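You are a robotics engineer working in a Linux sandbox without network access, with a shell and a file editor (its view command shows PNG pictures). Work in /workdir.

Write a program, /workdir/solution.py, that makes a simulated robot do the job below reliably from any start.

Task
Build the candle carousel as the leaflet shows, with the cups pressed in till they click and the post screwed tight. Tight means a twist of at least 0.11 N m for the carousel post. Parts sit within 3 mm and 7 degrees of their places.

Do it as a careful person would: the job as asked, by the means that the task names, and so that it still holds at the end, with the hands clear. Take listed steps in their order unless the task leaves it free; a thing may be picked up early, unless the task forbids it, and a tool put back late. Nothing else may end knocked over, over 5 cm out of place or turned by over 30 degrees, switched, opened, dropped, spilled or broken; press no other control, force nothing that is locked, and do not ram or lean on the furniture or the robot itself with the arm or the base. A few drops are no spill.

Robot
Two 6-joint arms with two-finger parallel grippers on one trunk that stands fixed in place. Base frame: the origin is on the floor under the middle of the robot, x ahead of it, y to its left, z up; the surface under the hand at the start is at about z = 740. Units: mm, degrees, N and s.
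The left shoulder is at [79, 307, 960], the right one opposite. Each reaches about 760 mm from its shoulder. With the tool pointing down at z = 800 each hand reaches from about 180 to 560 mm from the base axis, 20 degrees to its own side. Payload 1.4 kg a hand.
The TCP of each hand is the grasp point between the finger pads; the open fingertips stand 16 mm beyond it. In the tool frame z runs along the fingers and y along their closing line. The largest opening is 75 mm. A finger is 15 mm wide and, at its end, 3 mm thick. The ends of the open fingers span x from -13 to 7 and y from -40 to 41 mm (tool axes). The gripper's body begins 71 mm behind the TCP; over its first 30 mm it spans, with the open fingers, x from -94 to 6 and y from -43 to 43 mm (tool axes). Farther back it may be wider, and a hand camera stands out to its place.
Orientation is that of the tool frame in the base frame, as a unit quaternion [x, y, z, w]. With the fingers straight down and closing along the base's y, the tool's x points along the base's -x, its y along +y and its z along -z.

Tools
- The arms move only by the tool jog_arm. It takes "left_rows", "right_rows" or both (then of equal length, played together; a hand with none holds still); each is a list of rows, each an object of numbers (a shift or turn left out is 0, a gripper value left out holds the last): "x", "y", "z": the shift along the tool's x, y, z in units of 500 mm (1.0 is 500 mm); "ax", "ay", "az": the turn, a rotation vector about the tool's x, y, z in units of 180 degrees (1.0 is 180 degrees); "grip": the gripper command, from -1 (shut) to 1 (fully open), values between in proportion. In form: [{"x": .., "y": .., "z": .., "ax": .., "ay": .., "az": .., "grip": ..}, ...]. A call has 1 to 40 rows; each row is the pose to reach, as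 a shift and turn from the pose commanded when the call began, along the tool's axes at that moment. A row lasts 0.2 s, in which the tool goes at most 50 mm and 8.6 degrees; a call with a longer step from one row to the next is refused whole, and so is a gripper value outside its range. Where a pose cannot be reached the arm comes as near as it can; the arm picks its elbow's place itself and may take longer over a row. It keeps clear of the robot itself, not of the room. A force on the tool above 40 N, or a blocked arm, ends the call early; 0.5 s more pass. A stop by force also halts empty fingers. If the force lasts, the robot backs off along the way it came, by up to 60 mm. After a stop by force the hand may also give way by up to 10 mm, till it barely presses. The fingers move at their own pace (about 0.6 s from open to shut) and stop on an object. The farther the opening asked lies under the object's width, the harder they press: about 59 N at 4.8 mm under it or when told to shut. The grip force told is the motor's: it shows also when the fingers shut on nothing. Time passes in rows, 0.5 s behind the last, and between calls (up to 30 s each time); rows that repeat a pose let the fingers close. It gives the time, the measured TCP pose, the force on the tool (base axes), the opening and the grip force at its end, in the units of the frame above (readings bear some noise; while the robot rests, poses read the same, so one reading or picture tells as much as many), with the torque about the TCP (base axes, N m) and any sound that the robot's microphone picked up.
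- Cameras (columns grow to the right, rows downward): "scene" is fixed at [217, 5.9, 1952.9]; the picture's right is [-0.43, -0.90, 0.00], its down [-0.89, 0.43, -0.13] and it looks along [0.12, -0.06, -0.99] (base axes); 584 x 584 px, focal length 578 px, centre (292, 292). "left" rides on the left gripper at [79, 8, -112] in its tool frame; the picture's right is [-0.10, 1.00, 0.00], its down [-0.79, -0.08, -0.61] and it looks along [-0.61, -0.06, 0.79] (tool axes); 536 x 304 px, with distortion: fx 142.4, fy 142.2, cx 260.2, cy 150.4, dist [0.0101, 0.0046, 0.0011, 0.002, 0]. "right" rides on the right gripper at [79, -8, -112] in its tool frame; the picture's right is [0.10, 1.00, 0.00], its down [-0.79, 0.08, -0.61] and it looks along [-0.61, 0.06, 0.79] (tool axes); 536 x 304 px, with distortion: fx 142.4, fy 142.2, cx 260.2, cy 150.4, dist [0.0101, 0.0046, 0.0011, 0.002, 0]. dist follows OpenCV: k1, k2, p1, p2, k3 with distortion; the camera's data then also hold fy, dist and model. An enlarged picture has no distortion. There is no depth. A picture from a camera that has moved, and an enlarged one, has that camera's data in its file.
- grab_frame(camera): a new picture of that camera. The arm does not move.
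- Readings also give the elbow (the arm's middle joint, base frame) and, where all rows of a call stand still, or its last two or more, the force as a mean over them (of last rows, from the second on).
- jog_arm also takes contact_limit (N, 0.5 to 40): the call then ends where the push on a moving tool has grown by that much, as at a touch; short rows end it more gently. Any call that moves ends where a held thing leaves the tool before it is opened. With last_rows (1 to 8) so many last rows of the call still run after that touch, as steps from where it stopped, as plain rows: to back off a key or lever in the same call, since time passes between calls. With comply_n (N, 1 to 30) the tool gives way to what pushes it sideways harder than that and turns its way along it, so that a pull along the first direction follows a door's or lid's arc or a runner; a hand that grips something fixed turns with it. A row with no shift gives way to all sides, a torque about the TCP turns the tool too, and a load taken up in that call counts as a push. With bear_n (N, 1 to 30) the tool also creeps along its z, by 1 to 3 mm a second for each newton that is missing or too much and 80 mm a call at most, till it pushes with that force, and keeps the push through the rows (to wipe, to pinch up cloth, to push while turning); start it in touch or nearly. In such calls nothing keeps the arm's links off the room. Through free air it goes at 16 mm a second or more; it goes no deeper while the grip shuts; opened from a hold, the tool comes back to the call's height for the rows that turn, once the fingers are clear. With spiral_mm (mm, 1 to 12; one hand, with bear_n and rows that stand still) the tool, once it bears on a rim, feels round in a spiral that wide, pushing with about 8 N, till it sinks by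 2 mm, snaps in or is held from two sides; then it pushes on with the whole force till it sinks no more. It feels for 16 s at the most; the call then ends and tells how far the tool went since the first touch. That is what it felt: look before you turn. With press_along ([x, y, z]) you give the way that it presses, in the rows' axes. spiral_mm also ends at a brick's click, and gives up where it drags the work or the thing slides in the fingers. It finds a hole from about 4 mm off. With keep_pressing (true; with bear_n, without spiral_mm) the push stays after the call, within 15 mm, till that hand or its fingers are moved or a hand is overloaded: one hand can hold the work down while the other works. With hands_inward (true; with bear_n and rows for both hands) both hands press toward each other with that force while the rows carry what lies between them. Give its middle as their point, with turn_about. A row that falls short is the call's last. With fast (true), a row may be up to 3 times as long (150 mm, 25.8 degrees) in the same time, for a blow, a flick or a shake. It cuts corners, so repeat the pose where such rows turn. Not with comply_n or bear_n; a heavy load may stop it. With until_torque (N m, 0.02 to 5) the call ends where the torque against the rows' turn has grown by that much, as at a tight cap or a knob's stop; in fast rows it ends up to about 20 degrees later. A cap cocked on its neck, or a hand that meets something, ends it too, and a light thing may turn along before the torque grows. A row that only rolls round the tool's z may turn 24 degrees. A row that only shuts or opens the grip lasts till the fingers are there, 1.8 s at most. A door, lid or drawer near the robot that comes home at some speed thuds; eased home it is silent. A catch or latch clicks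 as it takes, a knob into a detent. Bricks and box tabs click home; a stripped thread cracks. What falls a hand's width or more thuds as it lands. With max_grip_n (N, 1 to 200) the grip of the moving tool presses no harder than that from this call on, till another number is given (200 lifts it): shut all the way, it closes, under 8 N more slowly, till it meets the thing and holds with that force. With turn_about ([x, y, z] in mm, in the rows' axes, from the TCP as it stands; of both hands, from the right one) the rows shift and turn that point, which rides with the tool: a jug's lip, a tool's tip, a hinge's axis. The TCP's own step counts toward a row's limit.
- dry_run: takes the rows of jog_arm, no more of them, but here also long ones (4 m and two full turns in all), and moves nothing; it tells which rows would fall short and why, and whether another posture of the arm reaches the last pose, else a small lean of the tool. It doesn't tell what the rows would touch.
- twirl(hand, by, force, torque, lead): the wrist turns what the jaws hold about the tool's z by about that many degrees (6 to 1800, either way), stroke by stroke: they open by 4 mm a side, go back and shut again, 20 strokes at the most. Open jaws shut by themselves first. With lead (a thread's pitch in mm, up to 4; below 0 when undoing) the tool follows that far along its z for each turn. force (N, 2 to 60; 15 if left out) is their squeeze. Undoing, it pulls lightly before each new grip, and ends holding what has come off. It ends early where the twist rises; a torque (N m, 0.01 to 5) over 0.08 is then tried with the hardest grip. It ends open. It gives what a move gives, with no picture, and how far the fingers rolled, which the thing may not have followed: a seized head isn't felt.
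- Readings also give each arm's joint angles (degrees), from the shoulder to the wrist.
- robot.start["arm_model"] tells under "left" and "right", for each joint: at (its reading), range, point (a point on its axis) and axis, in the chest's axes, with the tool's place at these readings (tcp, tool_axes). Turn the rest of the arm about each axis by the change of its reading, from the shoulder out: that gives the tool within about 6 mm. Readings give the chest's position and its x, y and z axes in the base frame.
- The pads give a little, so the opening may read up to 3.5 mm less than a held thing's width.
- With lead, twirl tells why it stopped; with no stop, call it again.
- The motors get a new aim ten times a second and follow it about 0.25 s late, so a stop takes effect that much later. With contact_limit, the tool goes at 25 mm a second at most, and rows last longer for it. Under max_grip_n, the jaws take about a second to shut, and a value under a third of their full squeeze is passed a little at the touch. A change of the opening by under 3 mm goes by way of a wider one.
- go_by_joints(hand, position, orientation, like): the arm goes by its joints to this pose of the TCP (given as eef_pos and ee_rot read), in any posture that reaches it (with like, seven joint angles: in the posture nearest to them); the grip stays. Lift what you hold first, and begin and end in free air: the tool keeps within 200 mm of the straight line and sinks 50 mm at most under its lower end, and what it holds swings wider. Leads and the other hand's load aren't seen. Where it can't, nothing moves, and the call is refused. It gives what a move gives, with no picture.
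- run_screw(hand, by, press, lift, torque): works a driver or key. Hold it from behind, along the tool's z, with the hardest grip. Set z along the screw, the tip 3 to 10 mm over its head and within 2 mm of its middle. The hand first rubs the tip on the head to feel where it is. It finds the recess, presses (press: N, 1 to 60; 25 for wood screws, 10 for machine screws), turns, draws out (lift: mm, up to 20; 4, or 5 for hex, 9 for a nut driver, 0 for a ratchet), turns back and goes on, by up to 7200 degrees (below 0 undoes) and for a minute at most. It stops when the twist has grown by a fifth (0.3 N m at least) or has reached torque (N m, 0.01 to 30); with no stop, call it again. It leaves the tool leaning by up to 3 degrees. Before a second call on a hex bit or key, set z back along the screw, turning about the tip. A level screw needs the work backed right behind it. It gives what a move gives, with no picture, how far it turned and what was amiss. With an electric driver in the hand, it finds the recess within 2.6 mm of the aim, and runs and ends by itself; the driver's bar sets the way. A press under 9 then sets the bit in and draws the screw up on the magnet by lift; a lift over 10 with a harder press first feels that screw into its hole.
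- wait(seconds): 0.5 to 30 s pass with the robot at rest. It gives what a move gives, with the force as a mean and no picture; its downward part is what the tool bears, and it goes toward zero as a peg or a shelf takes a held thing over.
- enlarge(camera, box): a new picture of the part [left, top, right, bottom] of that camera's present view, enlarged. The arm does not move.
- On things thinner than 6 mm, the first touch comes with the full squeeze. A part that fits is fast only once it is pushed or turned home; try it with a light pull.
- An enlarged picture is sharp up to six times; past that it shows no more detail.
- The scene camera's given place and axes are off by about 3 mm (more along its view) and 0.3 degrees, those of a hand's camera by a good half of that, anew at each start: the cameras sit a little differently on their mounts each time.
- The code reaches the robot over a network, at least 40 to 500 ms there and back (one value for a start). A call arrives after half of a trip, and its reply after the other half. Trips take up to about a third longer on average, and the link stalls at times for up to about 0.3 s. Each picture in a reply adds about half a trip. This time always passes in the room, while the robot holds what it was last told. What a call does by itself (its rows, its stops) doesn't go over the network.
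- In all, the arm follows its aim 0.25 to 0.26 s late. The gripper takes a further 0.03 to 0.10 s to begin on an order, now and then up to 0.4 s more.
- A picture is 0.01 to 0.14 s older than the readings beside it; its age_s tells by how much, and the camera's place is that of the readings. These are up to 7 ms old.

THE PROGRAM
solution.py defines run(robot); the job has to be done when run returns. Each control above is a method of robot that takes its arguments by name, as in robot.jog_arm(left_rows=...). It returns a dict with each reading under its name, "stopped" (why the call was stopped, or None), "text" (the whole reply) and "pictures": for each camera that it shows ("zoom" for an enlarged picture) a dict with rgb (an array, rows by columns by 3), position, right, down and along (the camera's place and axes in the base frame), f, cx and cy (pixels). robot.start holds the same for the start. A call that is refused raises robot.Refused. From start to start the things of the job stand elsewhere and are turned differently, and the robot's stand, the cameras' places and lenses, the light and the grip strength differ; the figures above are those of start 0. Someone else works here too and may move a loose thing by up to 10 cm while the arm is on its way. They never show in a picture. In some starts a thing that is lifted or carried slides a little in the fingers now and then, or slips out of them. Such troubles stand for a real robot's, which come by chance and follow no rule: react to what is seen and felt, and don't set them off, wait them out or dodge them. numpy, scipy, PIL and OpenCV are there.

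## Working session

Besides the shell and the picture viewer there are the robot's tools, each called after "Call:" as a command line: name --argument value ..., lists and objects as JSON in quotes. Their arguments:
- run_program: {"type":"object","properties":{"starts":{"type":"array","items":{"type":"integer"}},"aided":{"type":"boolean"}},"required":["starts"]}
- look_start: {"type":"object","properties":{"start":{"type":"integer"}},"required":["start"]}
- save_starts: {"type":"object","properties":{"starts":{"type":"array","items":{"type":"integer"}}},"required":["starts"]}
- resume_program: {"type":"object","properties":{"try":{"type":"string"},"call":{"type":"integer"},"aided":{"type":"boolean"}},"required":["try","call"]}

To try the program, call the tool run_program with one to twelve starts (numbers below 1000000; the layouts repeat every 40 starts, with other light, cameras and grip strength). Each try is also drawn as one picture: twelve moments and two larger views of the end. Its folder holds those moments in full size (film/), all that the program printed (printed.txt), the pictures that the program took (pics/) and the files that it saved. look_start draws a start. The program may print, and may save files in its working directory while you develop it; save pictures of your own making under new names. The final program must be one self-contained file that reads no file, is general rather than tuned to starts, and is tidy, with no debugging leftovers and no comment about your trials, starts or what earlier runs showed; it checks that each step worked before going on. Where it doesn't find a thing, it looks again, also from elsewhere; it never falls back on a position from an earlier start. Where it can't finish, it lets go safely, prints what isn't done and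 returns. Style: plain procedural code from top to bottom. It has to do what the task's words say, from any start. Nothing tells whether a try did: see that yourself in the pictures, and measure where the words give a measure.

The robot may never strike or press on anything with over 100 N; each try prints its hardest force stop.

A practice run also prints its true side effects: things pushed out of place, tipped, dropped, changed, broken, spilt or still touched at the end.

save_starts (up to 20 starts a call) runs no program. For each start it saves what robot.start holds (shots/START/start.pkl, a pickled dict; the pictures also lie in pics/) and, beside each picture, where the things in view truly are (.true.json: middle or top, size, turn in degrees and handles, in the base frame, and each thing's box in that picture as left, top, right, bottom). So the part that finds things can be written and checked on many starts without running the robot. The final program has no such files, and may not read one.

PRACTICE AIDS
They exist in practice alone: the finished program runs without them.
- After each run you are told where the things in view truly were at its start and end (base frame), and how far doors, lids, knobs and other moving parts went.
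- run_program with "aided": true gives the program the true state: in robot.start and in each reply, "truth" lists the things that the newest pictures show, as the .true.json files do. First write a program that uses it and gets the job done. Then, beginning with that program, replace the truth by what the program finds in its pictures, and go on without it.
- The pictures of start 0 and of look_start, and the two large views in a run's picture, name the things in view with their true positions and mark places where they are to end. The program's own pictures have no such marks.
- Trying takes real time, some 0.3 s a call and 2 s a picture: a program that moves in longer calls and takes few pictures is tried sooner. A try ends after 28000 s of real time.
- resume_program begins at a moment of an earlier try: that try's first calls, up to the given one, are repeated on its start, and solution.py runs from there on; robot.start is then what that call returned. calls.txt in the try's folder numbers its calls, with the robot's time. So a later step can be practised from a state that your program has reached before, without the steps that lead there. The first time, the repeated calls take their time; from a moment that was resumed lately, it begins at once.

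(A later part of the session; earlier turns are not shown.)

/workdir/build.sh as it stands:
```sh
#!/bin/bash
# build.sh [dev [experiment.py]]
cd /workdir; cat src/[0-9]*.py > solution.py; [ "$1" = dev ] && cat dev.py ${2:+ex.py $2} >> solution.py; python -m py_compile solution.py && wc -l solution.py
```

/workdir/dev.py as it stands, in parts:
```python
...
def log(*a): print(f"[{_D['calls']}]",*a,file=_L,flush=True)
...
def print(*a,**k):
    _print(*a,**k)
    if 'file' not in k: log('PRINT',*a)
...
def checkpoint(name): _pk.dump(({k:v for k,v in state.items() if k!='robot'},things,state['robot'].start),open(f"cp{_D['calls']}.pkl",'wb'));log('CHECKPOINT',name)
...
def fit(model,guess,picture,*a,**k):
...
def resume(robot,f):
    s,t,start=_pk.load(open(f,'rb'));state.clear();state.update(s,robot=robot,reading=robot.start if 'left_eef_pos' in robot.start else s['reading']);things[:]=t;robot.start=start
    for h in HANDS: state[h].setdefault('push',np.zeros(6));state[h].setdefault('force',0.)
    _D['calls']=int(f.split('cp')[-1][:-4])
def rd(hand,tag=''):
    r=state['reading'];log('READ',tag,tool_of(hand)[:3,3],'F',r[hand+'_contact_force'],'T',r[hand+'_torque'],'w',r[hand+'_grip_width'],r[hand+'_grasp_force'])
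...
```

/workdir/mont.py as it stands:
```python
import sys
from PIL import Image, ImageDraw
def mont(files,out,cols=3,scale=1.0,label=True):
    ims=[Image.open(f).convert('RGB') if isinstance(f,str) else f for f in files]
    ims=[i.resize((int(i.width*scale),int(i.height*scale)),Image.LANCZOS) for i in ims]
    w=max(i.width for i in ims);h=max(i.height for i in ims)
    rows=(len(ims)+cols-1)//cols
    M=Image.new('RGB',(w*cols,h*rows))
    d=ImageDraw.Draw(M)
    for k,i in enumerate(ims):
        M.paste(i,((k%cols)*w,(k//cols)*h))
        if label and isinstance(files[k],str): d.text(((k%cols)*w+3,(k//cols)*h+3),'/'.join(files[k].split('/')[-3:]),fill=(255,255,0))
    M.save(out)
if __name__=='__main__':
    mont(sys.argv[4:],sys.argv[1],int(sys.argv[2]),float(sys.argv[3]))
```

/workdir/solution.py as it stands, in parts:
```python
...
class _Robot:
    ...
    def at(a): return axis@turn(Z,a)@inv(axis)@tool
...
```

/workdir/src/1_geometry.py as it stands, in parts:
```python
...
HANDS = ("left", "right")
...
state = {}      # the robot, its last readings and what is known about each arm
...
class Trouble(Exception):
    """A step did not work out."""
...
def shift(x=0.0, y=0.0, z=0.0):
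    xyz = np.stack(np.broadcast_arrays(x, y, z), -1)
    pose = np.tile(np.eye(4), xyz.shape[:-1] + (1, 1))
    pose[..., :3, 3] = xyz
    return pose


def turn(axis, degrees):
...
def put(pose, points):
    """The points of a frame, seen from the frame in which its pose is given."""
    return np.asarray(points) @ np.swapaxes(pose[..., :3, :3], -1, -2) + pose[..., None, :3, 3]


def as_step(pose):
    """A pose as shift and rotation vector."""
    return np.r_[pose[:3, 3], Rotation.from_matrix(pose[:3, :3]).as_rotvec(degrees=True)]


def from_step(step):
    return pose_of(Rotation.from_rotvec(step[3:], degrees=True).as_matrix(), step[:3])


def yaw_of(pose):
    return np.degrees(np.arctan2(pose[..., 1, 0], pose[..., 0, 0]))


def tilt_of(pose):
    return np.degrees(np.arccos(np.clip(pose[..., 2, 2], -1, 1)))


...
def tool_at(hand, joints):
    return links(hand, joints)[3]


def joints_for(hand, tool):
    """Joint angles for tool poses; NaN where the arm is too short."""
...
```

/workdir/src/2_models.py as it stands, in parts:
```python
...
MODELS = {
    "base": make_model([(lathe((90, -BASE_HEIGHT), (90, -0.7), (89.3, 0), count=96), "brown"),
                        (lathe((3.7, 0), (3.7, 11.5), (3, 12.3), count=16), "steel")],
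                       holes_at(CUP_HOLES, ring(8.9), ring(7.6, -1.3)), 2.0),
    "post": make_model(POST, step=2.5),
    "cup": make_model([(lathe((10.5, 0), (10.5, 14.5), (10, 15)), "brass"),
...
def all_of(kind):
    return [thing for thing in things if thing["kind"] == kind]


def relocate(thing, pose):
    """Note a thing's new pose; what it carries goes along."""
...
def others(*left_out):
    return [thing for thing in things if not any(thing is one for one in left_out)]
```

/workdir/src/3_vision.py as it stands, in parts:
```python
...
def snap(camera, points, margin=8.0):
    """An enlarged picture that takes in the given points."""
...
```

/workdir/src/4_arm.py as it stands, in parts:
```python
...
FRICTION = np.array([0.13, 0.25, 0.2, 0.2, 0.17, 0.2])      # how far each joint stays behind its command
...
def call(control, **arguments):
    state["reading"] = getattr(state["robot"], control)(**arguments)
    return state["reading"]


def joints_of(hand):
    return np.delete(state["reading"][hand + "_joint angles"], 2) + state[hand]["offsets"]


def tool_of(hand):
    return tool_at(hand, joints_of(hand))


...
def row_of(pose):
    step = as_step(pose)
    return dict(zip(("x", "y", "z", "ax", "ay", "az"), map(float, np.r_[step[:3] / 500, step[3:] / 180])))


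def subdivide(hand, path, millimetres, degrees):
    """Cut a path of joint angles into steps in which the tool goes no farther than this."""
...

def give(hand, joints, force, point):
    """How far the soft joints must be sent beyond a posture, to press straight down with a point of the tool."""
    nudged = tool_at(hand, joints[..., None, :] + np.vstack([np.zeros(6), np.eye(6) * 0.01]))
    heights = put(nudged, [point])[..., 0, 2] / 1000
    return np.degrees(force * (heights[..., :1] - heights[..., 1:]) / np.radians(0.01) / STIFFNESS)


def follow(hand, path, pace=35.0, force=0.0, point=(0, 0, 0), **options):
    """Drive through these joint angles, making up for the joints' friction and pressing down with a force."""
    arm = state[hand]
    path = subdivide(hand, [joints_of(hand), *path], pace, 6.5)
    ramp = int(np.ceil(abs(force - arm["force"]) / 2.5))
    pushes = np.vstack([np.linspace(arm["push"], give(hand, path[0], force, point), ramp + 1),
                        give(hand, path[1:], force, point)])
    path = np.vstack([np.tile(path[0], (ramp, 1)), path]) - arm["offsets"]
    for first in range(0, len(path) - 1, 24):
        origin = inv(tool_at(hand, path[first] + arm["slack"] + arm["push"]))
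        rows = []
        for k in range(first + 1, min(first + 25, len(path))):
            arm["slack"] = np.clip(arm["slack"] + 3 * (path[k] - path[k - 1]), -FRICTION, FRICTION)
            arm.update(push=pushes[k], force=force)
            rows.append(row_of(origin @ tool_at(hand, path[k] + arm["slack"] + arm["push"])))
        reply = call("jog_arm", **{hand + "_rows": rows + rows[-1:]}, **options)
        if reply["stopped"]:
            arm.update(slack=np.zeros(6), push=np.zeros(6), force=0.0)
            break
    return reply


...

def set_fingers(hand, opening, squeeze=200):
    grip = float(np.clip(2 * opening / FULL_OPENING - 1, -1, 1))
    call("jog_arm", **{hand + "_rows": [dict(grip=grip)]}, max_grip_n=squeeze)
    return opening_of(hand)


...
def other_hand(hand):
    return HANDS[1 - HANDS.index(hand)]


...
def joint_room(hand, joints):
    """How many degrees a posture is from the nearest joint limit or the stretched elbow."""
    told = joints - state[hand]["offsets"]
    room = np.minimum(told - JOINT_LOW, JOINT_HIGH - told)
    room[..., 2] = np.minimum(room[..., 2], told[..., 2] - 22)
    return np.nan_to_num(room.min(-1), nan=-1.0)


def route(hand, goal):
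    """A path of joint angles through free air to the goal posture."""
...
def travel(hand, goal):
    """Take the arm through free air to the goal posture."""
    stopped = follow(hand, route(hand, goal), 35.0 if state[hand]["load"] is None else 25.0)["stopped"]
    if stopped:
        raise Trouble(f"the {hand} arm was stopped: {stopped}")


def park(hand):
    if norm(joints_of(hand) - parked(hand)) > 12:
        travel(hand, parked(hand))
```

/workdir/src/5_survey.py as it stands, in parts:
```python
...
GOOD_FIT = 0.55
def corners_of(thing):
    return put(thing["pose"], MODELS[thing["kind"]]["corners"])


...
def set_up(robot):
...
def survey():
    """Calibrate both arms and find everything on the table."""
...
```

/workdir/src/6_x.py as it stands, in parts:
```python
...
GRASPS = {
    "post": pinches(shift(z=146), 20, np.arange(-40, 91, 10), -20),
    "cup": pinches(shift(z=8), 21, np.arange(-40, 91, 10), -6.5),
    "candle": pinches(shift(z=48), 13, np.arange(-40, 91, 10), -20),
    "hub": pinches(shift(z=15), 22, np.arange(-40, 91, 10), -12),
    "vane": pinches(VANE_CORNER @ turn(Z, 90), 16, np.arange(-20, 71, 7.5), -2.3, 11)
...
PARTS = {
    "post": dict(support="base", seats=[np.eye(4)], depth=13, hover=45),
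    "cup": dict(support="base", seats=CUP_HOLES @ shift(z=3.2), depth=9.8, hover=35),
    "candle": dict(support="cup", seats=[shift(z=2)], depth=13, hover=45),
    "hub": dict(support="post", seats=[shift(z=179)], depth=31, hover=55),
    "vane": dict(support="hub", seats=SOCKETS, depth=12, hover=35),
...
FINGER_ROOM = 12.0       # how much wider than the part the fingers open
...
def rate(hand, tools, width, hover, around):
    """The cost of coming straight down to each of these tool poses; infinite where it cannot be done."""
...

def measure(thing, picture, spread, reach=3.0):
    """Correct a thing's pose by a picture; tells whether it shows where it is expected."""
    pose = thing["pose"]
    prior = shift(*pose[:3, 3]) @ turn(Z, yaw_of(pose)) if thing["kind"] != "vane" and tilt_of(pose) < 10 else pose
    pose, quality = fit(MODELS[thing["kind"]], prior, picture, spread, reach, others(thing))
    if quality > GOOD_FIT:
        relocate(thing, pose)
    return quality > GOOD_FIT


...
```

```bash
cd /workdir; cut -c1-200 runs/022_start8/dev.txt | grep -v -e CHECK; tail -3 runs/022_start8/calls.txt
```

```text
[271] fit measure base pic 271 q 0.80 at [443.6   2.8 760.3] [40.7  0.2 -0.5] d [ 0.45 -0.9   2.09] rot 0.6
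[273] READ back [440.92   0.83 914.41] F [-1.4, 1.7, -0.5] T [-0.01, 0.03, 0.04] w 35.5 0.1
[274] READ shut [441.03   1.6  913.91] F [0.1, 0.5, -1.1] T [-0.1, -0.03, 0.01] w 18.6 50.6
[275] READ 110 at 110.0 [435.28   3.64 907.19] F [4.5, -4.4, 27.9] T [0.31, 0.26, 0.11] w 18.6 51.3
[276] fit measure base pic 276 q 0.73 at [431.9   4.8 753.6] [39.9  0.7  1.1] d [-11.69   1.99  -6.62] rot 1.5
[277] READ 100 at 99.9 [436.75   4.62 907.61] F [2.2, -1.7, 24.4] T [0.24, 0.15, 0.05] w 18.6 50.5
[278] fit measure base pic 278 q 0.73 at [432.6   5.6 753.8] [40.   0.5  0.8] d [0.73 0.86 0.12] rot 1.0
[279] READ 90 at 90.4 [437.45   4.57 907.83] F [2.2, -1.6, 22.6] T [0.03, -0.16, 0.08] w 18.6 51.3
[280] fit measure base pic 280 q 0.76 at [433.2   6.1 754. ] [39.5  0.5  0.6] d [0.57 0.48 0.29] rot 1.0
[281] READ 80 at 79.7 [437.98   5.04 908.19] F [0.3, -1.0, 19.1] T [0.13, -0.17, 0.07] w 18.6 50.9
[282] fit measure base pic 282 q 0.72 at [433.5   6.  754.4] [39.7  0.4  0.5] d [ 0.37 -0.13  0.34] rot 0.7
[283] READ 70 at 70.0 [437.34   5.38 907.34] F [4.2, -5.5, 19.8] T [0.47, 0.04, 0.15] w 18.6 50.4
[284] fit measure base pic 284 q 0.77 at [434.5   6.  755.2] [40.   0.4  0.3] d [1.01 0.03 0.77] rot 0.6
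[285] READ 60 at 60.2 [439.35   5.18 909.63] F [-3.6, 1.4, 15.4] T [0.14, -0.26, 0.13] w 18.6 50.5
[286] fit measure base pic 286 q 0.78 at [436.3   5.9 756.4] [39.7  0.4  0. ] d [ 1.77 -0.13  1.23] rot 0.5
[287] READ 50 at 50.1 [439.2    5.08 909.16] F [-1.3, -1.8, 14.5] T [0.0, -0.24, 0.14] w 18.6 50.5
[288] fit measure base pic 288 q 0.79 at [436.8   5.8 756.6] [39.3  0.4  0. ] d [ 0.53 -0.02  0.21] rot 0.6
[289] READ 40 at 40.9 [439.13   5.77 909.12] F [2.6, -4.6, 15.5] T [0.2, -0.36, 0.34] w 18.6 51.2
[290] fit measure base pic 290 q 0.75 at [437.    7.1 756.8] [39.4  0.6 -0.2] d [0.19 1.27 0.21] rot 0.6
[291] READ 30 at 29.9 [435.19  14.17 909.3 ] F [-5.7, 0.1, 12.1] T [0.05, -0.51, 0.36] w 18.9 50.4
[292] fit measure base pic 292 q 0.78 at [433.1  15.3 757. ] [30.8  0.6 -0.4] d [-3.9   8.21  0.22] rot 8.7
[293] READ 20 at 20.9 [434.56  20.83 910.27] F [-5.7, 1.2, 12.1] T [0.14, -0.6, 0.23] w 18.9 50.9
[294] fit measure base pic 294 q 0.78 at [431.5  21.7 758. ] [22.3  0.8 -0.2] d [-1.66  6.35  1.01] rot 8.5
[295] READ 10 at 11.2 [437.46  20.46 910.75] F [-5.4, 2.0, 11.6] T [0.34, -0.37, 0.31] w 18.9 50.7
[296] fit measure base pic 296 q 0.77 at [432.7  21.2 759.4] [22.4  1.5  0.3] d [ 1.24 -0.45  1.33] rot 1.5
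[297] READ 0 at 0.3 [442.13  16.12 911.76] F [-5.4, 3.8, 12.2] T [0.29, -0.16, 0.1] w 18.6 50.7
[298] fit measure base pic 298 q 0.73 at [436.8  18.9 760.3] [17.3  2.2  0.3] d [ 4.13 -2.34  0.97] rot 5.6
[301] END real 212 s cpu 2 s
299 488.5 s jog_arm
300 489.7 s jog_arm
301 489.9 s enlarge
```

```bash
cd /workdir
python - <<'E'
s=open('src/4_arm.py').read()
old=s[s.index('def follow('):s.index('def set_fingers(')]
new='''def aim_of(hand):
    """The posture that the next move starts from: in free air the measured one, in touch the one last aimed at."""
    return joints_of(hand) if state[hand]["force"] is None else state[hand]["aim"]


def follow(hand, path, pace=35.0, force=None, **options):
    """Drive through these joint angles, making up for the joints' friction; in touch, press down with a force."""
    arm = state[hand]
    path = subdivide(hand, [aim_of(hand), *path], pace, min(6.5, pace))
    pushes = give(hand, path, force or 0.0)
    ramp = int(np.ceil(abs((force or 0.0) - (arm["force"] or 0.0)) / 2))
    pushes = np.vstack([np.linspace(arm["push"], pushes[0], ramp + 1), pushes[1:]])
    path = np.vstack([np.tile(path[0], (ramp, 1)), path])
    for first in range(0, len(path) - 1, 36):
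        origin = inv(tool_at(hand, path[first] - arm["offsets"] + arm["slack"] + arm["push"]))
        rows = []
        for k in range(first + 1, min(first + 37, len(path))):
            slack = np.clip(arm["slack"] + 3 * (path[k] - path[k - 1]), -FRICTION, FRICTION)
            rows.append(row_of(origin @ tool_at(hand, path[k] - arm["offsets"] + slack + pushes[k])))
            arm.update(aim=path[k], slack=slack, push=pushes[k], force=force)
        if call("jog_arm", **{hand + "_rows": rows + rows[-1:]}, **options)["stopped"]:
            arm.update(slack=np.zeros(6), push=np.zeros(6), force=None)
            return state["reading"]["stopped"]
    return None


def line_to(hand, goal):
    """The joint angles along a straight move of the tool."""
    start = tool_at(hand, aim_of(hand))
    step = as_step(inv(start) @ goal)
    count = int(max(norm(step[:3]) / 8, norm(step[3:]) / 4)) + 1
    path = joints_for(hand, np.array([start @ from_step(step * (k + 1) / count) for k in range(count)]))
    if not np.all(joint_room(hand, path) > 0):
        raise Trouble("out of the arm's reach")
    return path


def drive(hand, path, pace, force=None):
    stopped = follow(hand, path, pace, force)
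    if stopped:
        raise Trouble(f"the {hand} arm was stopped: {stopped}")


def move(hand, goal, pace=12.0, force=None):
    drive(hand, line_to(hand, goal), pace, force)


def settle(hand, goal, within, point=(0, 0, 0)):
    """Move straight, then correct by the readings till this point of the tool is on its goal."""
    for _ in range(3):
        move(hand, goal)
        if norm((put(tool_of(hand), [point]) - put(goal, [point])) * [1, 1, 0.6]) < within:
            return


def relax(hand):
    """Take the push off the hand, leaving it where it has got to."""
    if state[hand]["force"] is not None:
        follow(hand, [joints_of(hand)], 12.0)


'''
s=s.replace(old,new)
s=s.replace('''def give(hand, joints, force, point):
    """How far the soft joints must be sent beyond a posture, to press straight down with a point of the tool."""''','''def give(hand, joints, force):
    """How far the soft joints must be sent beyond a posture, to press straight down with the fingertips."""''').replace("put(nudged, [point])","put(nudged, [(0, 0, 10)])")
s=s.replace('''    stopped = follow(hand, route(hand, goal), 35.0 if state[hand]["load"] is None else 25.0)["stopped"]
    if stopped:
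        raise Trouble(f"the {hand} arm was stopped: {stopped}")
''','''    drive(hand, route(hand, goal), 35.0 if state[hand]["load"] is None else 25.0)
''')
open('src/4_arm.py','w').write(s)
s=open('src/5_survey.py').read()
s=s.replace('force=0.0,','force=None,')
open('src/5_survey.py','w').write(s)
s=open('dev.py').read()
s=s.replace("state[h].setdefault('force',0.)","state[h].setdefault('force',None)")
open('dev.py','w').write(s)
s=open('src/6_x.py').read()
old=s[s.index('def measure('):]
new='''def measure(thing, picture, reach=5.0):
    """Correct a thing's pose by a picture; tells whether it shows where it is expected."""
    pose = thing["pose"]
    level = thing["kind"] != "vane" and tilt_of(pose) < 10
    prior = shift(*pose[:3, 3]) @ turn(Z, yaw_of(pose)) if level else pose
    spread = (4, 4, 1, 0.15, 0.15, 2) if level else (4, 4, 1, 1.5, 1.5, 2)
    pose, quality = fit(MODELS[thing["kind"]], prior, picture, spread, reach, others(thing))
    if quality > GOOD_FIT:
        relocate(thing, pose)
    return quality > GOOD_FIT


def sight(hand, thing, reach=5.0):
    if not measure(thing, snap(hand, corners_of(thing), reach + 3), reach):
        raise Trouble(f"the {thing['kind']} is not where it was seen")


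def load_pose(hand):
    return tool_of(hand) @ state[hand]["in hand"]


def sight_load(hand):
    """Find how the part sits between the fingers; it may have slid along them or turned about their closing line."""
    arm = state[hand]
    part = arm["load"]
    relocate(part, load_pose(hand))
    picture = snap(hand, corners_of(part))
    tool = picture["tool"]
    pose, quality = fit(MODELS[part["kind"]], tool @ arm["in hand"], picture, (1.5, 0.6, 1.5, 1, 2, 1.5), 3,
                        axes=tool @ shift(z=10))
    if quality < GOOD_FIT:
        raise Trouble(f"the {part['kind']} does not show between the fingers")
    arm["in hand"] = inv(tool) @ pose
    relocate(part, pose)


def approach(hand, part, grasp, width):
    """Bring the open fingers round a part, correcting by the camera on the way down."""
    hover = PARTS[part["kind"]]["hover"]
    park(other_hand(hand))
    set_fingers(hand, width + FINGER_ROOM)
    travel(hand, joints_for(hand, shift(z=hover) @ part["pose"] @ grasp))
    sight(hand, part, 8)
    move(hand, shift(z=14) @ part["pose"] @ grasp)
    sight(hand, part)
    settle(hand, part["pose"] @ grasp, 1.0)


def rise(hand, height):
    move(hand, shift(z=height) @ tool_of(hand))


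def clasp(hand, part, width):
    if not width - 4.5 < set_fingers(hand, 0) < width + 2:
        set_fingers(hand, width + FINGER_ROOM)
        rise(hand, PARTS[part["kind"]]["hover"])
        raise Trouble(f"the fingers missed the {part['kind']}")


def pick(hand, part, grasp, width):
    approach(hand, part, grasp, width)
    clasp(hand, part, width)
    part["on"] = None
    state[hand].update({"load": part, "in hand": inv(grasp), "width": width})
    rise(hand, PARTS[part["kind"]]["hover"])
    sight_load(hand)


def line_up(hand, support, seat, height, within):
    """Hold the part this high above its seat, correcting by what the camera shows of its support."""
    arm = state[hand]
    for _ in range(4):
        sight(hand, support)
        goal = support["pose"] @ shift(z=height) @ seat
        error = as_step(inv(goal) @ load_pose(hand))
        if norm(error[:2]) < within and abs(error[2]) < 3 and norm(error[3:]) < 2:
            return
        move(hand, goal @ inv(arm["in hand"]))


def height_over(hand, goal):
    """How far the part in the hand stays above a goal; the arm bends a little under its push."""
    return load_pose(hand)[2, 3] - goal[2, 3] + 0.2 * (state[hand]["force"] or 0.0)


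def let_go(hand):
    arm = state[hand]
    relax(hand)
    part, arm["load"] = arm["load"], None
    set_fingers(hand, arm["width"] + FINGER_ROOM)
    rise(hand, PARTS[part["kind"]]["hover"])


def widest_stroke(post):
    """The hand and the row of grasps round the post, clockwise, that allow the longest turn."""
    best = None, []
    for hand in HANDS:
        for grasp, width in GRASPS["post"]:
            grasps = turn(Z, np.arange(360.0, -360, -5)) @ grasp
            usable = np.tile(rate(hand, post["pose"] @ grasps[:72], width, 20, others(post)) < 30, 2)
            for run_of in np.split(np.arange(144), np.flatnonzero(~usable)):
                if len(run_of) - 1 > len(best[1]):
                    best = hand, grasps[run_of[1:]]
    return best


def screw(post):
    hand, grasps = widest_stroke(post)
    log('stroke', hand, len(grasps), tilt_of(grasps[0]))
    base = all_of("base")[0]
    approach(hand, post, grasps[0], 20)
    turned = 0
    while turned < 1800:
        clasp(hand, post, 20)
        start = tool_of(hand)
        path = joints_for(hand, shift(*(start - post["pose"] @ grasps[0])[:3, 3]) @ post["pose"] @ grasps)
        drive(hand, path[1:3], 4.0, 14.0)
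        rd(hand, 'begin')
        stopped = follow(hand, path[3:], 4.0, 14.0, until_torque=0.18)
        turned += (yaw_of(start) - yaw_of(tool_of(hand))) % 360
        rd(hand, f'turned {turned:.0f}')
        relax(hand)
        rd(hand, 'relaxed')
        set_fingers(hand, 20 + 1.5 * FINGER_ROOM)
        sight(hand, base, 8)
        checkpoint('stroke')
        if stopped:
            break
        now = np.argmin(norm(joints_for(hand, post["pose"] @ grasps) - joints_of(hand), axis=1))
        drive(hand, joints_for(hand, post["pose"] @ grasps[now::-1]), 20.0)
        sight(hand, post)
        if norm((tool_of(hand) - post["pose"] @ grasps[0])[:2, 3]) > 1.5:
            move(hand, post["pose"] @ grasps[0])
    rise(hand, 45)


def run(robot):
    set_up(robot)
    print(survey())
    all_of("base")[0]["done"] = True
'''
open('src/6_x.py','w').write(s.replace(old,new))
E
cat > e5.py <<'E'
def experiment(robot):
    resume(robot,'/workdir/runs/015_start8/cp185.pkl')
    hand='left';arm=state[hand];base=all_of('base')[0];post=arm['load']
    let_go(hand);post.update(pose=base['pose']@shift(z=4),on=base,done=True)
    screw(post)
    checkpoint('screwed')
E
./build.sh dev e5.py
```

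```text
1419 solution.py
```

Call:
resume_program --try "015_start8" --call 185

```text
start 8: the program ran to its end; ended at 298 s after 11 calls; force stops 1, the hardest at 40 N; side effects: carousel post is still touched; picture: runs/023_start8/film.png
truly, at the start (base frame, mm): carousel base middle [448.0, -1.0, 756.0], turned -89.0 degrees; small red candle middle [488.0, 333.0, 788.0], turned -92.0 degrees; small red candle middle [486.0, 293.0, 788.0], turned -92.0 degrees; small red candle middle [484.0, 253.0, 788.0], turned -92.0 degrees; small red candle middle [482.0, 213.0, 788.0], turned -92.0 degrees; rotor hub middle [269.0, -196.0, 762.0], turned 163.0 degrees; rotor vane middle [352.0, -408.0, 750.0], turned -64.0 degrees; rotor vane middle [440.0, -196.0, 763.0], turned -160.0 degrees; rotor vane middle [563.0, -145.0, 750.0], turned -43.0 degrees; rotor vane middle [539.0, -334.0, 750.0], turned -127.0 degrees; rotor vane middle [551.0, -410.0, 750.0], turned -4.0 degrees; rotor vane middle [280.0, -77.0, 750.0], turned 67.0 degrees; candle cup middle [388.0, 279.0, 754.0], turned -83.0 degrees; candle cup middle [376.0, 140.0, 754.0], turned 111.0 degrees; candle cup middle [429.0, 482.0, 754.0], turned 28.0 degrees; candle cup middle [576.0, 258.0, 754.0], turned 88.0 degrees
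truly, at the end (base frame, mm): carousel base middle [448.0, 0.0, 756.0], turned -89.0 degrees; small red candle middle [488.0, 333.0, 788.0], turned -93.0 degrees; small red candle middle [486.0, 293.0, 788.0], turned -93.0 degrees; small red candle middle [484.0, 253.0, 788.0], turned -93.0 degrees; small red candle middle [482.0, 213.0, 788.0], turned -93.0 degrees; rotor hub middle [269.0, -196.0, 762.0], turned 163.0 degrees; rotor vane middle [352.0, -408.0, 750.0], turned -64.0 degrees; rotor vane middle [440.0, -196.0, 763.0], turned -160.0 degrees; rotor vane middle [563.0, -145.0, 750.0], turned -43.0 degrees; rotor vane middle [539.0, -334.0, 750.0], turned -127.0 degrees; rotor vane middle [551.0, -410.0, 750.0], turned -4.0 degrees; rotor vane middle [280.0, -77.0, 750.0], turned 67.0 degrees; candle cup middle [388.0, 279.0, 754.0], turned -83.0 degrees; candle cup middle [376.0, 140.0, 754.0], turned 111.0 degrees; candle cup middle [429.0, 482.0, 754.0], turned 28.0 degrees; candle cup middle [576.0, 258.0, 754.0], turned 88.0 degrees
["pose"] @ grasp, 1.0)
    ~~~~~~^^^^^^^^^^^^^^^^^^^^^^^^^^^^^^^^^
  File "solution.py", line 643, in settle
    move(hand, goal)
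    ~~~~^^^^^^^^^^^^
  File "solution.py", line 637, in move
    drive(hand, line_to(hand, goal), pace, force)
    ~~~~~^^^^^^^^^^^^^^^^^^^^^^^^^^^^^^^^^^^^^^^^
  File "solution.py", line 633, in drive
    raise Trouble(f"the {hand} arm was stopped: {stopped}")
<run_path>.Trouble: the right arm was stopped: stopped in row 4 (right hand): the force on the tool passed its limit at 40 N (the readings are from after the stop); the commanded pose is now the measured one
```

```bash
cd /workdir; cut -c1-170 runs/023_start8/dev.txt | grep -v -e 'CHECKPOINT stroke' -e relaxed
```

```text
[187] stroke right 30 150.0
[191] fit measure post pic 191 q 0.95 at [442.5  -6.3 764.8] [46.  -0.1  0.5] d [-2.97 -1.22  0.15] rot 0.7
[193] fit measure post pic 193 q 0.93 at [444.2  -6.3 763.8] [44.7 -0.3  0.3] d [ 1.66  0.09 -1.02] rot 1.4
[196] STOP jog_arm stopped in row 4 (right hand): the force on the tool passed its limit at 40 N (the readings are from after the stop); the commanded pose is now the mea
[196] TEXT jog_arm stops so far: 1, the hardest at 40 N | stopped in row 4 (right hand): the force on the tool passed its limit at 40 N (the readings are from after the s
[196] Traceback (most recent call last):
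  File "solution.py", line 1378, in run
    try: globals().get('experiment',_run)(robot)
         ~~~~~~~~~~~~~~~~~~~~~~~~~~~~~~~~^^^^^^^
  File "solution.py", line 1418, in experiment
    screw(post)
    ~~~~~^^^^^^
  File "solution.py", line 1264, in screw
    approach(hand, post, grasps[0], 20)
    ~~~~~~~~^^^^^^^^^^^^^^^^^^^^^^^^^^^
  File "solution.py", line 1199, in approach
    settle(hand, part["pose"] @ grasp, 1.0)
    ~~~~~~^^^^^^^^^^^^^^^^^^^^^^^^^^^^^^^^^
  File "solution.py", line 643, in settle
    move(hand, goal)
    ~~~~^^^^^^^^^^^^
  File "solution.py", line 637, in move
    drive(hand, line_to(hand, goal), pace, force)
    ~~~~~^^^^^^^^^^^^^^^^^^^^^^^^^^^^^^^^^^^^^^^^
  File "solution.py", line 633, in drive
    raise Trouble(f"the {hand} arm was stopped: {stopped}")
<run_path>.Trouble: the right arm was stopped: stopped in row 4 (right hand): the force on the tool passed its limit at 40 N (the readings are from after the stop); the c

[196] END real 19 s cpu 1 s
```

```bash
cd /workdir; python mont.py /tmp/m.png 2 1.0 runs/023_start8/ov/*.png runs/023_start8/film/10*.png runs/023_start8/film/11*.png; python -c "
import pickle,numpy as np
np.set_printoptions(precision=2,suppress=True,linewidth=170)
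exec(open('src/1_geometry.py').read())
s,t,_=pickle.load(open('runs/015_start8/cp185.pkl','rb'));state.update(s)
for h,q0,g,s0,s1,q1,c,n in pickle.load(open('runs/023_start8/moves.pkl','rb')):
    print(c,h,g,'miss',q1-g,(tool_at(h,q1)-tool_at(h,g))[:3,3],tool_at(h,g)[:3,3])
"
```

```text
187 left [37.32 44.45 44.47 70.99 86.52 -7.93] miss [-0.1  -0.62  0.44 -0.62 -0.1  -0.1 ] [ 1.28 -0.17  3.36] [444.04  -1.91 968.38]
188 left [-20.63  -8.44  92.83  75.61  89.79  -0.59] miss [ 0.44 -0.83  0.69 -0.24  0.43  0.56] [-1.81 -1.94  0.28] [ 300.  390. 1060.]
190 right [ 31.88  51.33  32.82  90.11  60.97 -78.13] miss [ 0.16 -0.28  1.78 -4.01  0.14  0.32] [ 9.23  6.9  -4.52] [447.27  -9.14 963.39]
192 right [ 31.32  45.88  50.11  78.16  60.05 -78.1 ] miss [ 0.22 -0.72 -1.21  3.54  0.17 -0.02] [-9.62 -4.38 10.29] [445.32 -12.62 932.44]
194 right [ 31.31  44.57  55.84  72.75  60.27 -76.64] miss [-0.27 -2.32 -0.94  3.54 -1.66  0.43] [-10.28  -3.17  22.89] [446.16 -12.75 917.43]
195 right [ 31.31  44.57  55.84  72.75  60.27 -76.64] miss [-0.07 -2.22 -0.64  3.14 -1.36  0.43] [-10.33  -2.31  20.57] [446.16 -12.75 917.43]
196 right [ 31.31  44.57  55.84  72.75  60.27 -76.64] miss [-0.27  4.68 -0.34 -1.56 -0.86  0.13] [  2.93   2.04 -34.79] [446.16 -12.75 917.43]
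```

View /tmp/m.png

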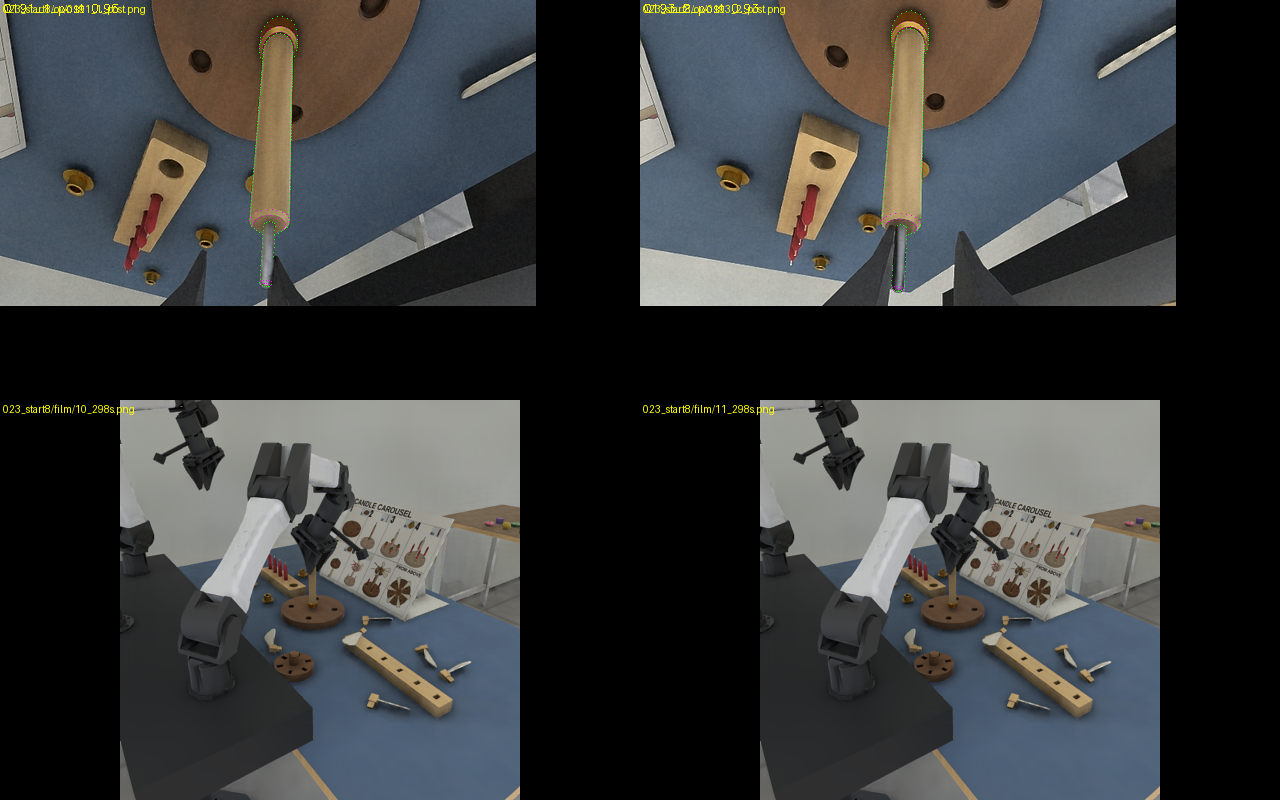

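```bash
cd /workdir; python -c "
import pickle,numpy as np
np.set_printoptions(precision=2,suppress=True,linewidth=170)
exec(open('src/1_geometry.py').read())
s,t,st=pickle.load(open('runs/015_start8/cp185.pkl','rb'));state.update(s)
print(s['right']['offsets'],s['right']['root'])
m=st['arm_model']['right'];print([j['range'] for j in m['joints']] if 'joints' in m else m)
for h,q0,g,s0,s1,q1,c,n in pickle.load(open('runs/023_start8/moves.pkl','rb'))[2:4]: print(q0,g-s['right']['offsets'],q1-s['right']['offsets'])
"; sed -n 186,196p runs/023_start8/calls.txt
```

```text
[-0.66  0.26 -0.7   4.19  1.51 -1.01] [ 3.44  1.45 -6.21]
{'at': [19.75, 18.78, 0.0, 86.74, 74.05, 89.57, 19.76], 'range': [[-148.0, 173.0], [-88.0, 118.0], [0.0, 0.0], [2.0, 175.0], [-88.0, 88.0], [2.0, 178.0], [-118.0, 118.0]], 'point': [[60.0, -300.0, -40.9], [78.8, -293.2, 0.0], [78.8, -293.2, 0.0], [158.8, -264.5, 249.9], [396.1, -179.3, 242.2], [433.8, -165.8, 168.5], [396.8, -178.8, 132.9]], 'axis': [[0.0, 0.0, 1.0], [-0.3379, 0.9412, 0.0], [0.0, 0.0, 0.0], [-0.3379, 0.9412, 0.0], [-0.3379, 0.9412, 0.0], [-0.9412, -0.3379, -0.0075], [0.0046, 0.0095, -0.9999]], 'slides': [False, False, False, False, False, False, False], 'tcp': [353.4, -177.5, 1.7], 'tool_axes': [[-1.0, 0.0002, -0.0046], [0.0001, 1.0, 0.0095], [0.0046, 0.0095, -0.9999]]}
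[ 39.84  21.76 157.4  -67.21  92.21   1.19] [ 32.54  51.08  33.52  85.91  59.46 -77.12] [ 32.7  50.8  35.3  81.9  59.6 -76.8]
[ 32.04  51.06  34.6   86.09  61.11 -77.81] [ 31.98  45.62  50.81  73.96  58.53 -77.08] [ 32.2  44.9  49.6  77.5  58.7 -77.1]
186 276.0 s jog_arm
187 278.2 s jog_arm
188 282.9 s jog_arm
189 284.7 s jog_arm
190 289.8 s jog_arm
191 290.0 s enlarge
192 292.0 s jog_arm
193 292.3 s enlarge
194 294.3 s jog_arm
195 296.0 s jog_arm
196 297.9 s jog_arm
```

```bash
cd /workdir; cat > e6.py <<'E'
def experiment(robot):
    set_up(robot);h='left'
    cmd=joints_of(h)
    def go(goal,still=2):
        nonlocal cmd
        P=subdivide(h,[cmd,np.array(goal,float)],30,6)
        for f in range(0,len(P)-1,36):
            rows=[row_of(inv(tool_at(h,P[f]))@t) for t in tool_at(h,P[f+1:f+37])]
            r=call('jog_arm',left_rows=rows+rows[-1:]*still)
        cmd=P[-1];log('goal',cmd,'miss',joints_of(h)-cmd)
    for j4 in (70,78,80,82,84,86,88): go([0,0,80,j4,90,0])
    for j4 in (78,82,84,86): go([0,35,35,j4,70,-60])
    for j3 in (40,34,30,26,22,18): go([0,40,j3,60,70,-60])
    for j6 in (100,108,112,115,118): go([0,10,80,60,90,j6])
    for j5 in (150,165,172,176): go([0,10,70,30,j5,0])
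    for j5 in (30,15,8,4): go([-20,10,70,30,j5,0])
    for j2,j3 in ((-20,120),(-30,130),(-40,140),(-40,150),(-40,160)): go([-30,j2,j3,20,90,0])
E
./build.sh dev e6.py
```

```text
1430 solution.py
```

Call:
run_program --starts '[8]'

```text
start 8: the program ran to its end; ended at 73 s after 35 calls; force stops 0; side effects: none; picture: runs/024_start8/film.png
truly, at the start (base frame, mm): carousel base middle [448.0, -1.0, 756.0], turned -89.0 degrees; small red candle middle [488.0, 333.0, 788.0], turned -92.0 degrees; small red candle middle [486.0, 293.0, 788.0], turned -92.0 degrees; small red candle middle [484.0, 253.0, 788.0], turned -92.0 degrees; small red candle middle [482.0, 213.0, 788.0], turned -92.0 degrees; rotor hub middle [269.0, -196.0, 762.0], turned 163.0 degrees; rotor vane middle [352.0, -408.0, 750.0], turned -64.0 degrees; rotor vane middle [440.0, -196.0, 763.0], turned -160.0 degrees; rotor vane middle [563.0, -145.0, 750.0], turned -43.0 degrees; rotor vane middle [539.0, -334.0, 750.0], turned -127.0 degrees; rotor vane middle [551.0, -410.0, 750.0], turned -4.0 degrees; rotor vane middle [280.0, -77.0, 750.0], turned 67.0 degrees; candle cup middle [388.0, 279.0, 754.0], turned -83.0 degrees; candle cup middle [376.0, 140.0, 754.0], turned 111.0 degrees; candle cup middle [429.0, 482.0, 754.0], turned 28.0 degrees; candle cup middle [576.0, 258.0, 754.0], turned 88.0 degrees
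truly, at the end (base frame, mm): carousel base middle [448.0, -1.0, 756.0], turned -89.0 degrees; small red candle middle [488.0, 333.0, 788.0], turned -92.0 degrees; small red candle middle [486.0, 293.0, 788.0], turned -92.0 degrees; small red candle middle [484.0, 253.0, 788.0], turned -92.0 degrees; small red candle middle [482.0, 213.0, 788.0], turned -92.0 degrees; rotor hub middle [269.0, -196.0, 762.0], turned 163.0 degrees; rotor vane middle [352.0, -408.0, 750.0], turned -64.0 degrees; rotor vane middle [440.0, -196.0, 763.0], turned -160.0 degrees; rotor vane middle [563.0, -145.0, 750.0], turned -43.0 degrees; rotor vane middle [539.0, -334.0, 750.0], turned -127.0 degrees; rotor vane middle [551.0, -410.0, 750.0], turned -4.0 degrees; rotor vane middle [280.0, -77.0, 750.0], turned 67.0 degrees; candle cup middle [388.0, 279.0, 754.0], turned -83.0 degrees; candle cup middle [376.0, 140.0, 754.0], turned 111.0 degrees; candle cup middle [429.0, 482.0, 754.0], turned 28.0 degrees; candle cup middle [576.0, 258.0, 754.0], turned 88.0 degrees
```

```bash
cd /workdir; cut -c1-200 runs/024_start8/dev.txt
```

```text
[1] goal [ 0.  0. 80. 70. 90.  0.] miss [0.3 0.3 0.4 0.1 0.3 0.5]
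[2] goal [ 0.  0. 80. 78. 90.  0.] miss [ 0.   0.1  0.2 -0.2  0.1  0.2]
[3] goal [ 0.  0. 80. 80. 90.  0.] miss [ 0.   0.   0.2 -0.3  0.1  0.2]
[4] goal [ 0.  0. 80. 82. 90.  0.] miss [ 0.1  0.   0.  -0.1  0.1  0.2]
[5] goal [ 0.  0. 80. 84. 90.  0.] miss [ 0.1 -0.1  0.2 -0.3  0.1  0.3]
[6] goal [ 0.  0. 80. 86. 90.  0.] miss [ 0.1  0.   0.  -0.1  0.   0.3]
[7] goal [ 0.  0. 80. 88. 90.  0.] miss [ 0.1 -0.3  0.4 -0.6  0.   0.2]
[8] goal [  0.  35.  35.  78.  70. -60.] miss [-0.1 -1.   1.7 -0.6  0.1  0.1]
[9] goal [  0.  35.  35.  82.  70. -60.] miss [ 0.  -0.6  1.3 -0.8  0.1  0.2]
[10] goal [  0.  35.  35.  84.  70. -60.] miss [ 0.  -0.6  1.1 -0.8  0.1  0.3]
[11] goal [  0.  35.  35.  86.  70. -60.] miss [-0.1 -0.4  0.3 -0.1  0.   0.1]
[12] goal [  0.  40.  40.  60.  70. -60.] miss [-0.1 -0.2 -0.2  0.4  0.  -0.2]
[13] goal [  0.  40.  34.  60.  70. -60.] miss [-0.3 -0.8  1.3 -0.3 -0.2 -0.2]
[14] goal [  0.  40.  30.  60.  70. -60.] miss [-0.2 -1.3  2.  -0.9 -0.1 -0.3]
[15] goal [  0.  40.  26.  60.  70. -60.] miss [-0.2 -0.2 -0.1  0.4 -0.1 -0.3]
[16] goal [  0.  40.  22.  60.  70. -60.] miss [-0.1 -0.8  1.8 -0.5 -0.1 -0.3]
[17] goal [  0.  40.  18.  60.  70. -60.] miss [-0.1 -0.7  1.5 -0.5 -0.1 -0.3]
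[18] goal [  0.  10.  80.  60.  90. 100.] miss [ 0.   0.1  0.   0.  -0.2 -0.1]
[19] goal [  0.  10.  80.  60.  90. 108.] miss [ 0.  -0.1  0.2  0.2  0.  -0.2]
[20] goal [  0.  10.  80.  60.  90. 112.] miss [-0.1 -0.1  0.2  0.1  0.  -0.1]
[21] goal [  0.  10.  80.  60.  90. 115.] miss [ 0.  -0.1  0.2  0.   0.  -0.5]
[22] goal [  0.  10.  80.  60.  90. 118.] miss [-0.2 -0.1  0.2  0.1 -0.2 -3.2]
[23] goal [  0.  10.  70.  30. 150.   0.] miss [ 0.   0.  -0.2  0.9 -0.1  0.7]
[24] goal [  0.  10.  70.  30. 165.   0.] miss [ 0.  -0.1  0.3  0.1 -0.1  0. ]
[25] goal [  0.  10.  70.  30. 172.   0.] miss [ 0.  -0.2  0.5 -1.  -0.2 -0.7]
[26] goal [  0.  10.  70.  30. 176.   0.] miss [ 0.   0.3 -0.5  1.6 -0.1  1.2]
[27] goal [-20.  10.  70.  30.  30.   0.] miss [ 0.  -0.2  0.2  0.5  0.2 -0.3]
[28] goal [-20.  10.  70.  30.  15.   0.] miss [ 0.1 -0.4  0.4  0.2  0.4  0.1]
[29] goal [-20.  10.  70.  30.   8.   0.] miss [ 0.1 -0.2  0.4 -0.4  0.4  0.3]
[30] goal [-20.  10.  70.  30.   4.   0.] miss [ 0.   0.4 -1.5  3.4  0.2 -2.3]
[31] goal [-30. -20. 120.  20.  90.   0.] miss [ 0.  -0.3  0.   0.4 -0.3  0.1]
[32] goal [-30. -30. 130.  20.  90.   0.] miss [ 0.  -0.3 -0.2  0.3 -0.1  0.2]
[33] goal [-30. -40. 140.  20.  90.   0.] miss [ 0.1  0.  -0.2  0.3  0.1  0.3]
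[34] goal [-30. -40. 150.  20.  90.   0.] miss [ 0.  -0.6 -0.2  0.6  0.  -0.1]
[35] TEXT jog_arm left hand out of reach, approached as far as the arm can: row 3 (row 3: the arm would meet the robot's body; short by 11.0 mm and 1.0 degrees)
[35] goal [-30. -40. 160.  20.  90.   0.] miss [ 0.  -0.4 -1.6  0.7  0.   0.1]
[35] END real 41 s cpu 1 s
```

```bash
cd /workdir; python -c "
import pickle,numpy as np
np.set_printoptions(precision=2,suppress=True,linewidth=170)
for n in (191,193): print(pickle.load(open(f'runs/023_start8/ov/0{n}.pkl','rb'))['joints'])
"; python mont.py /tmp/m.png 3 1.0 runs/023_start8/film/0[3-8]*.png
```

```text
[ 32.68  50.01  36.84  81.21  59.57 -76.83]
[ 32.13  44.44  50.47  77.1   58.7  -77.07]
```

View /tmp/m.png

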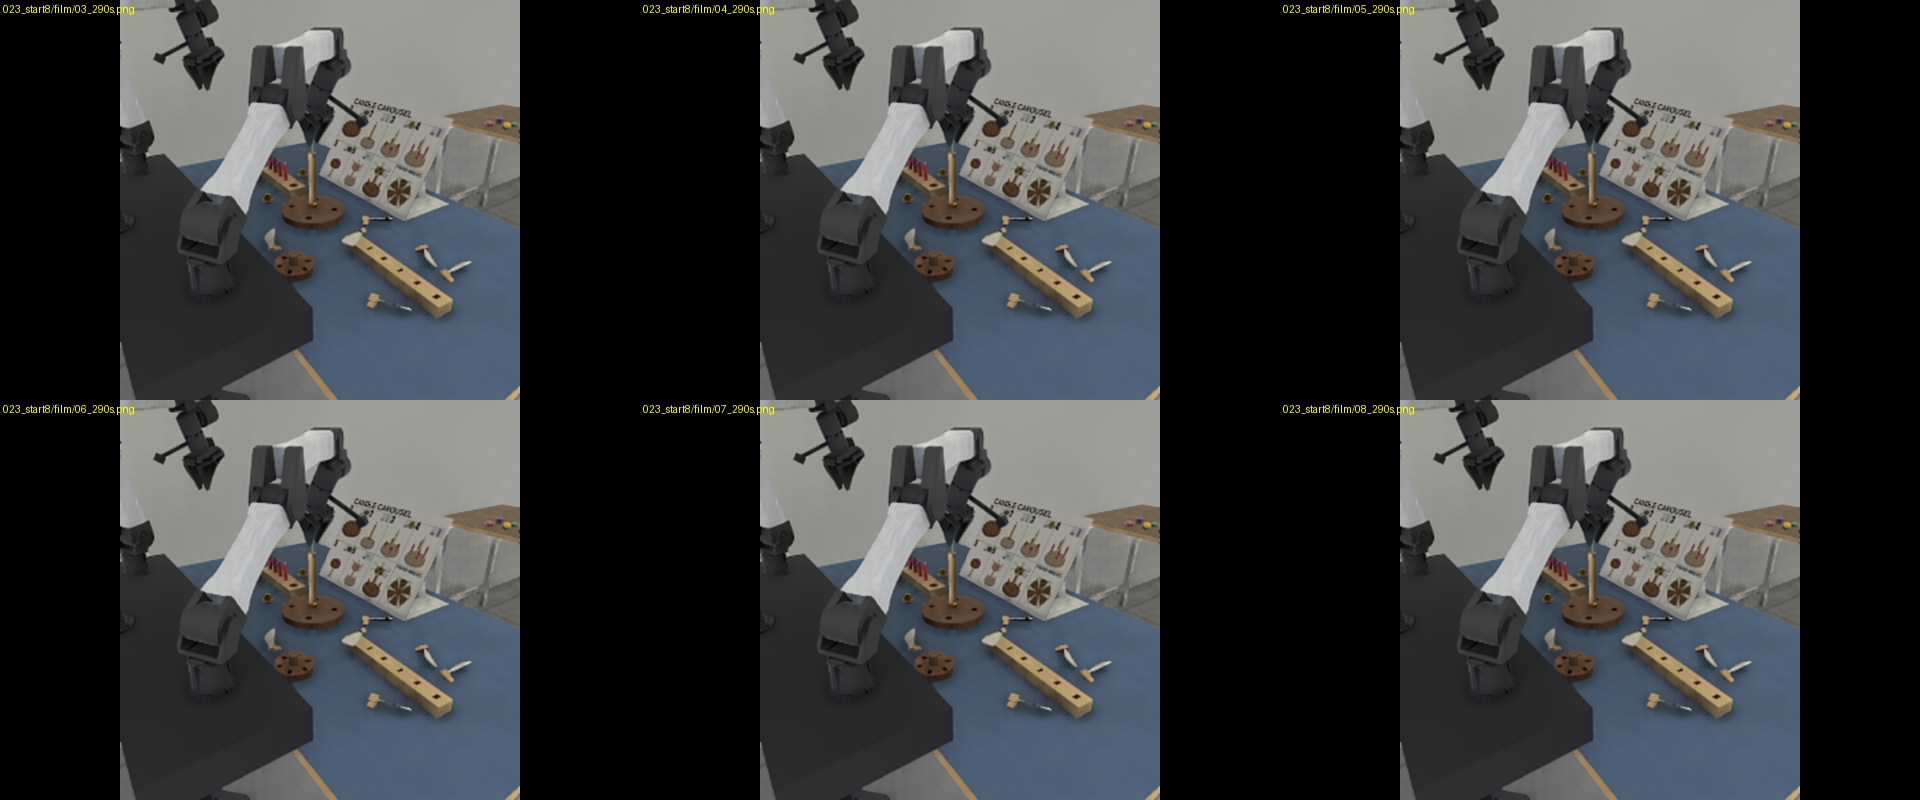

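```bash
cd /workdir; python - <<'E'
s=open('src/4_arm.py').read()
s=s.replace("told[..., 2] - 22)","told[..., 2] - 33)")
old=s[s.index('def settle('):s.index('def relax(')]
new='''def settle(hand, goal, within, blocked=6.0):
    """Move straight, then correct by the readings; if the hand stays far behind, something is in its way."""
    for _ in range(3):
        move(hand, goal)
        miss = norm((tool_of(hand) - goal)[:3, 3] * [1, 1, 0.6])
        if miss > blocked:
            state[hand]["force"] = 0.0
            relax(hand)
            raise Trouble(f"something is in the way of the {hand} hand")
        if miss < within:
            return


'''
s=s.replace(old,new)
open('src/4_arm.py','w').write(s)
s=open('src/6_x.py').read()
s=s.replace('''    sight(hand, part, 8)
    move(hand, shift(z=14) @ part["pose"] @ grasp)
''','''    sight(hand, part, 8)
    settle(hand, shift(z=hover - 4) @ part["pose"] @ grasp, 3, 25)
    settle(hand, shift(z=14) @ part["pose"] @ grasp, 3)
''').replace("depth=13, hover=45),\n    \"cup\"","depth=13, hover=62),\n    \"cup\"")
s=s.replace("""            usable = np.tile(rate(hand, post["pose"] @ grasps[:72], width, 20, others(post)) < 30, 2)
""","""            usable = np.tile(rate(hand, post["pose"] @ grasps[:72], width, 62, others(post)) < 30, 2)
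""").replace("    rise(hand, 45)","    rise(hand, 62)")
open('src/6_x.py','w').write(s)
E
./build.sh dev e5.py
```

```text
1425 solution.py
```

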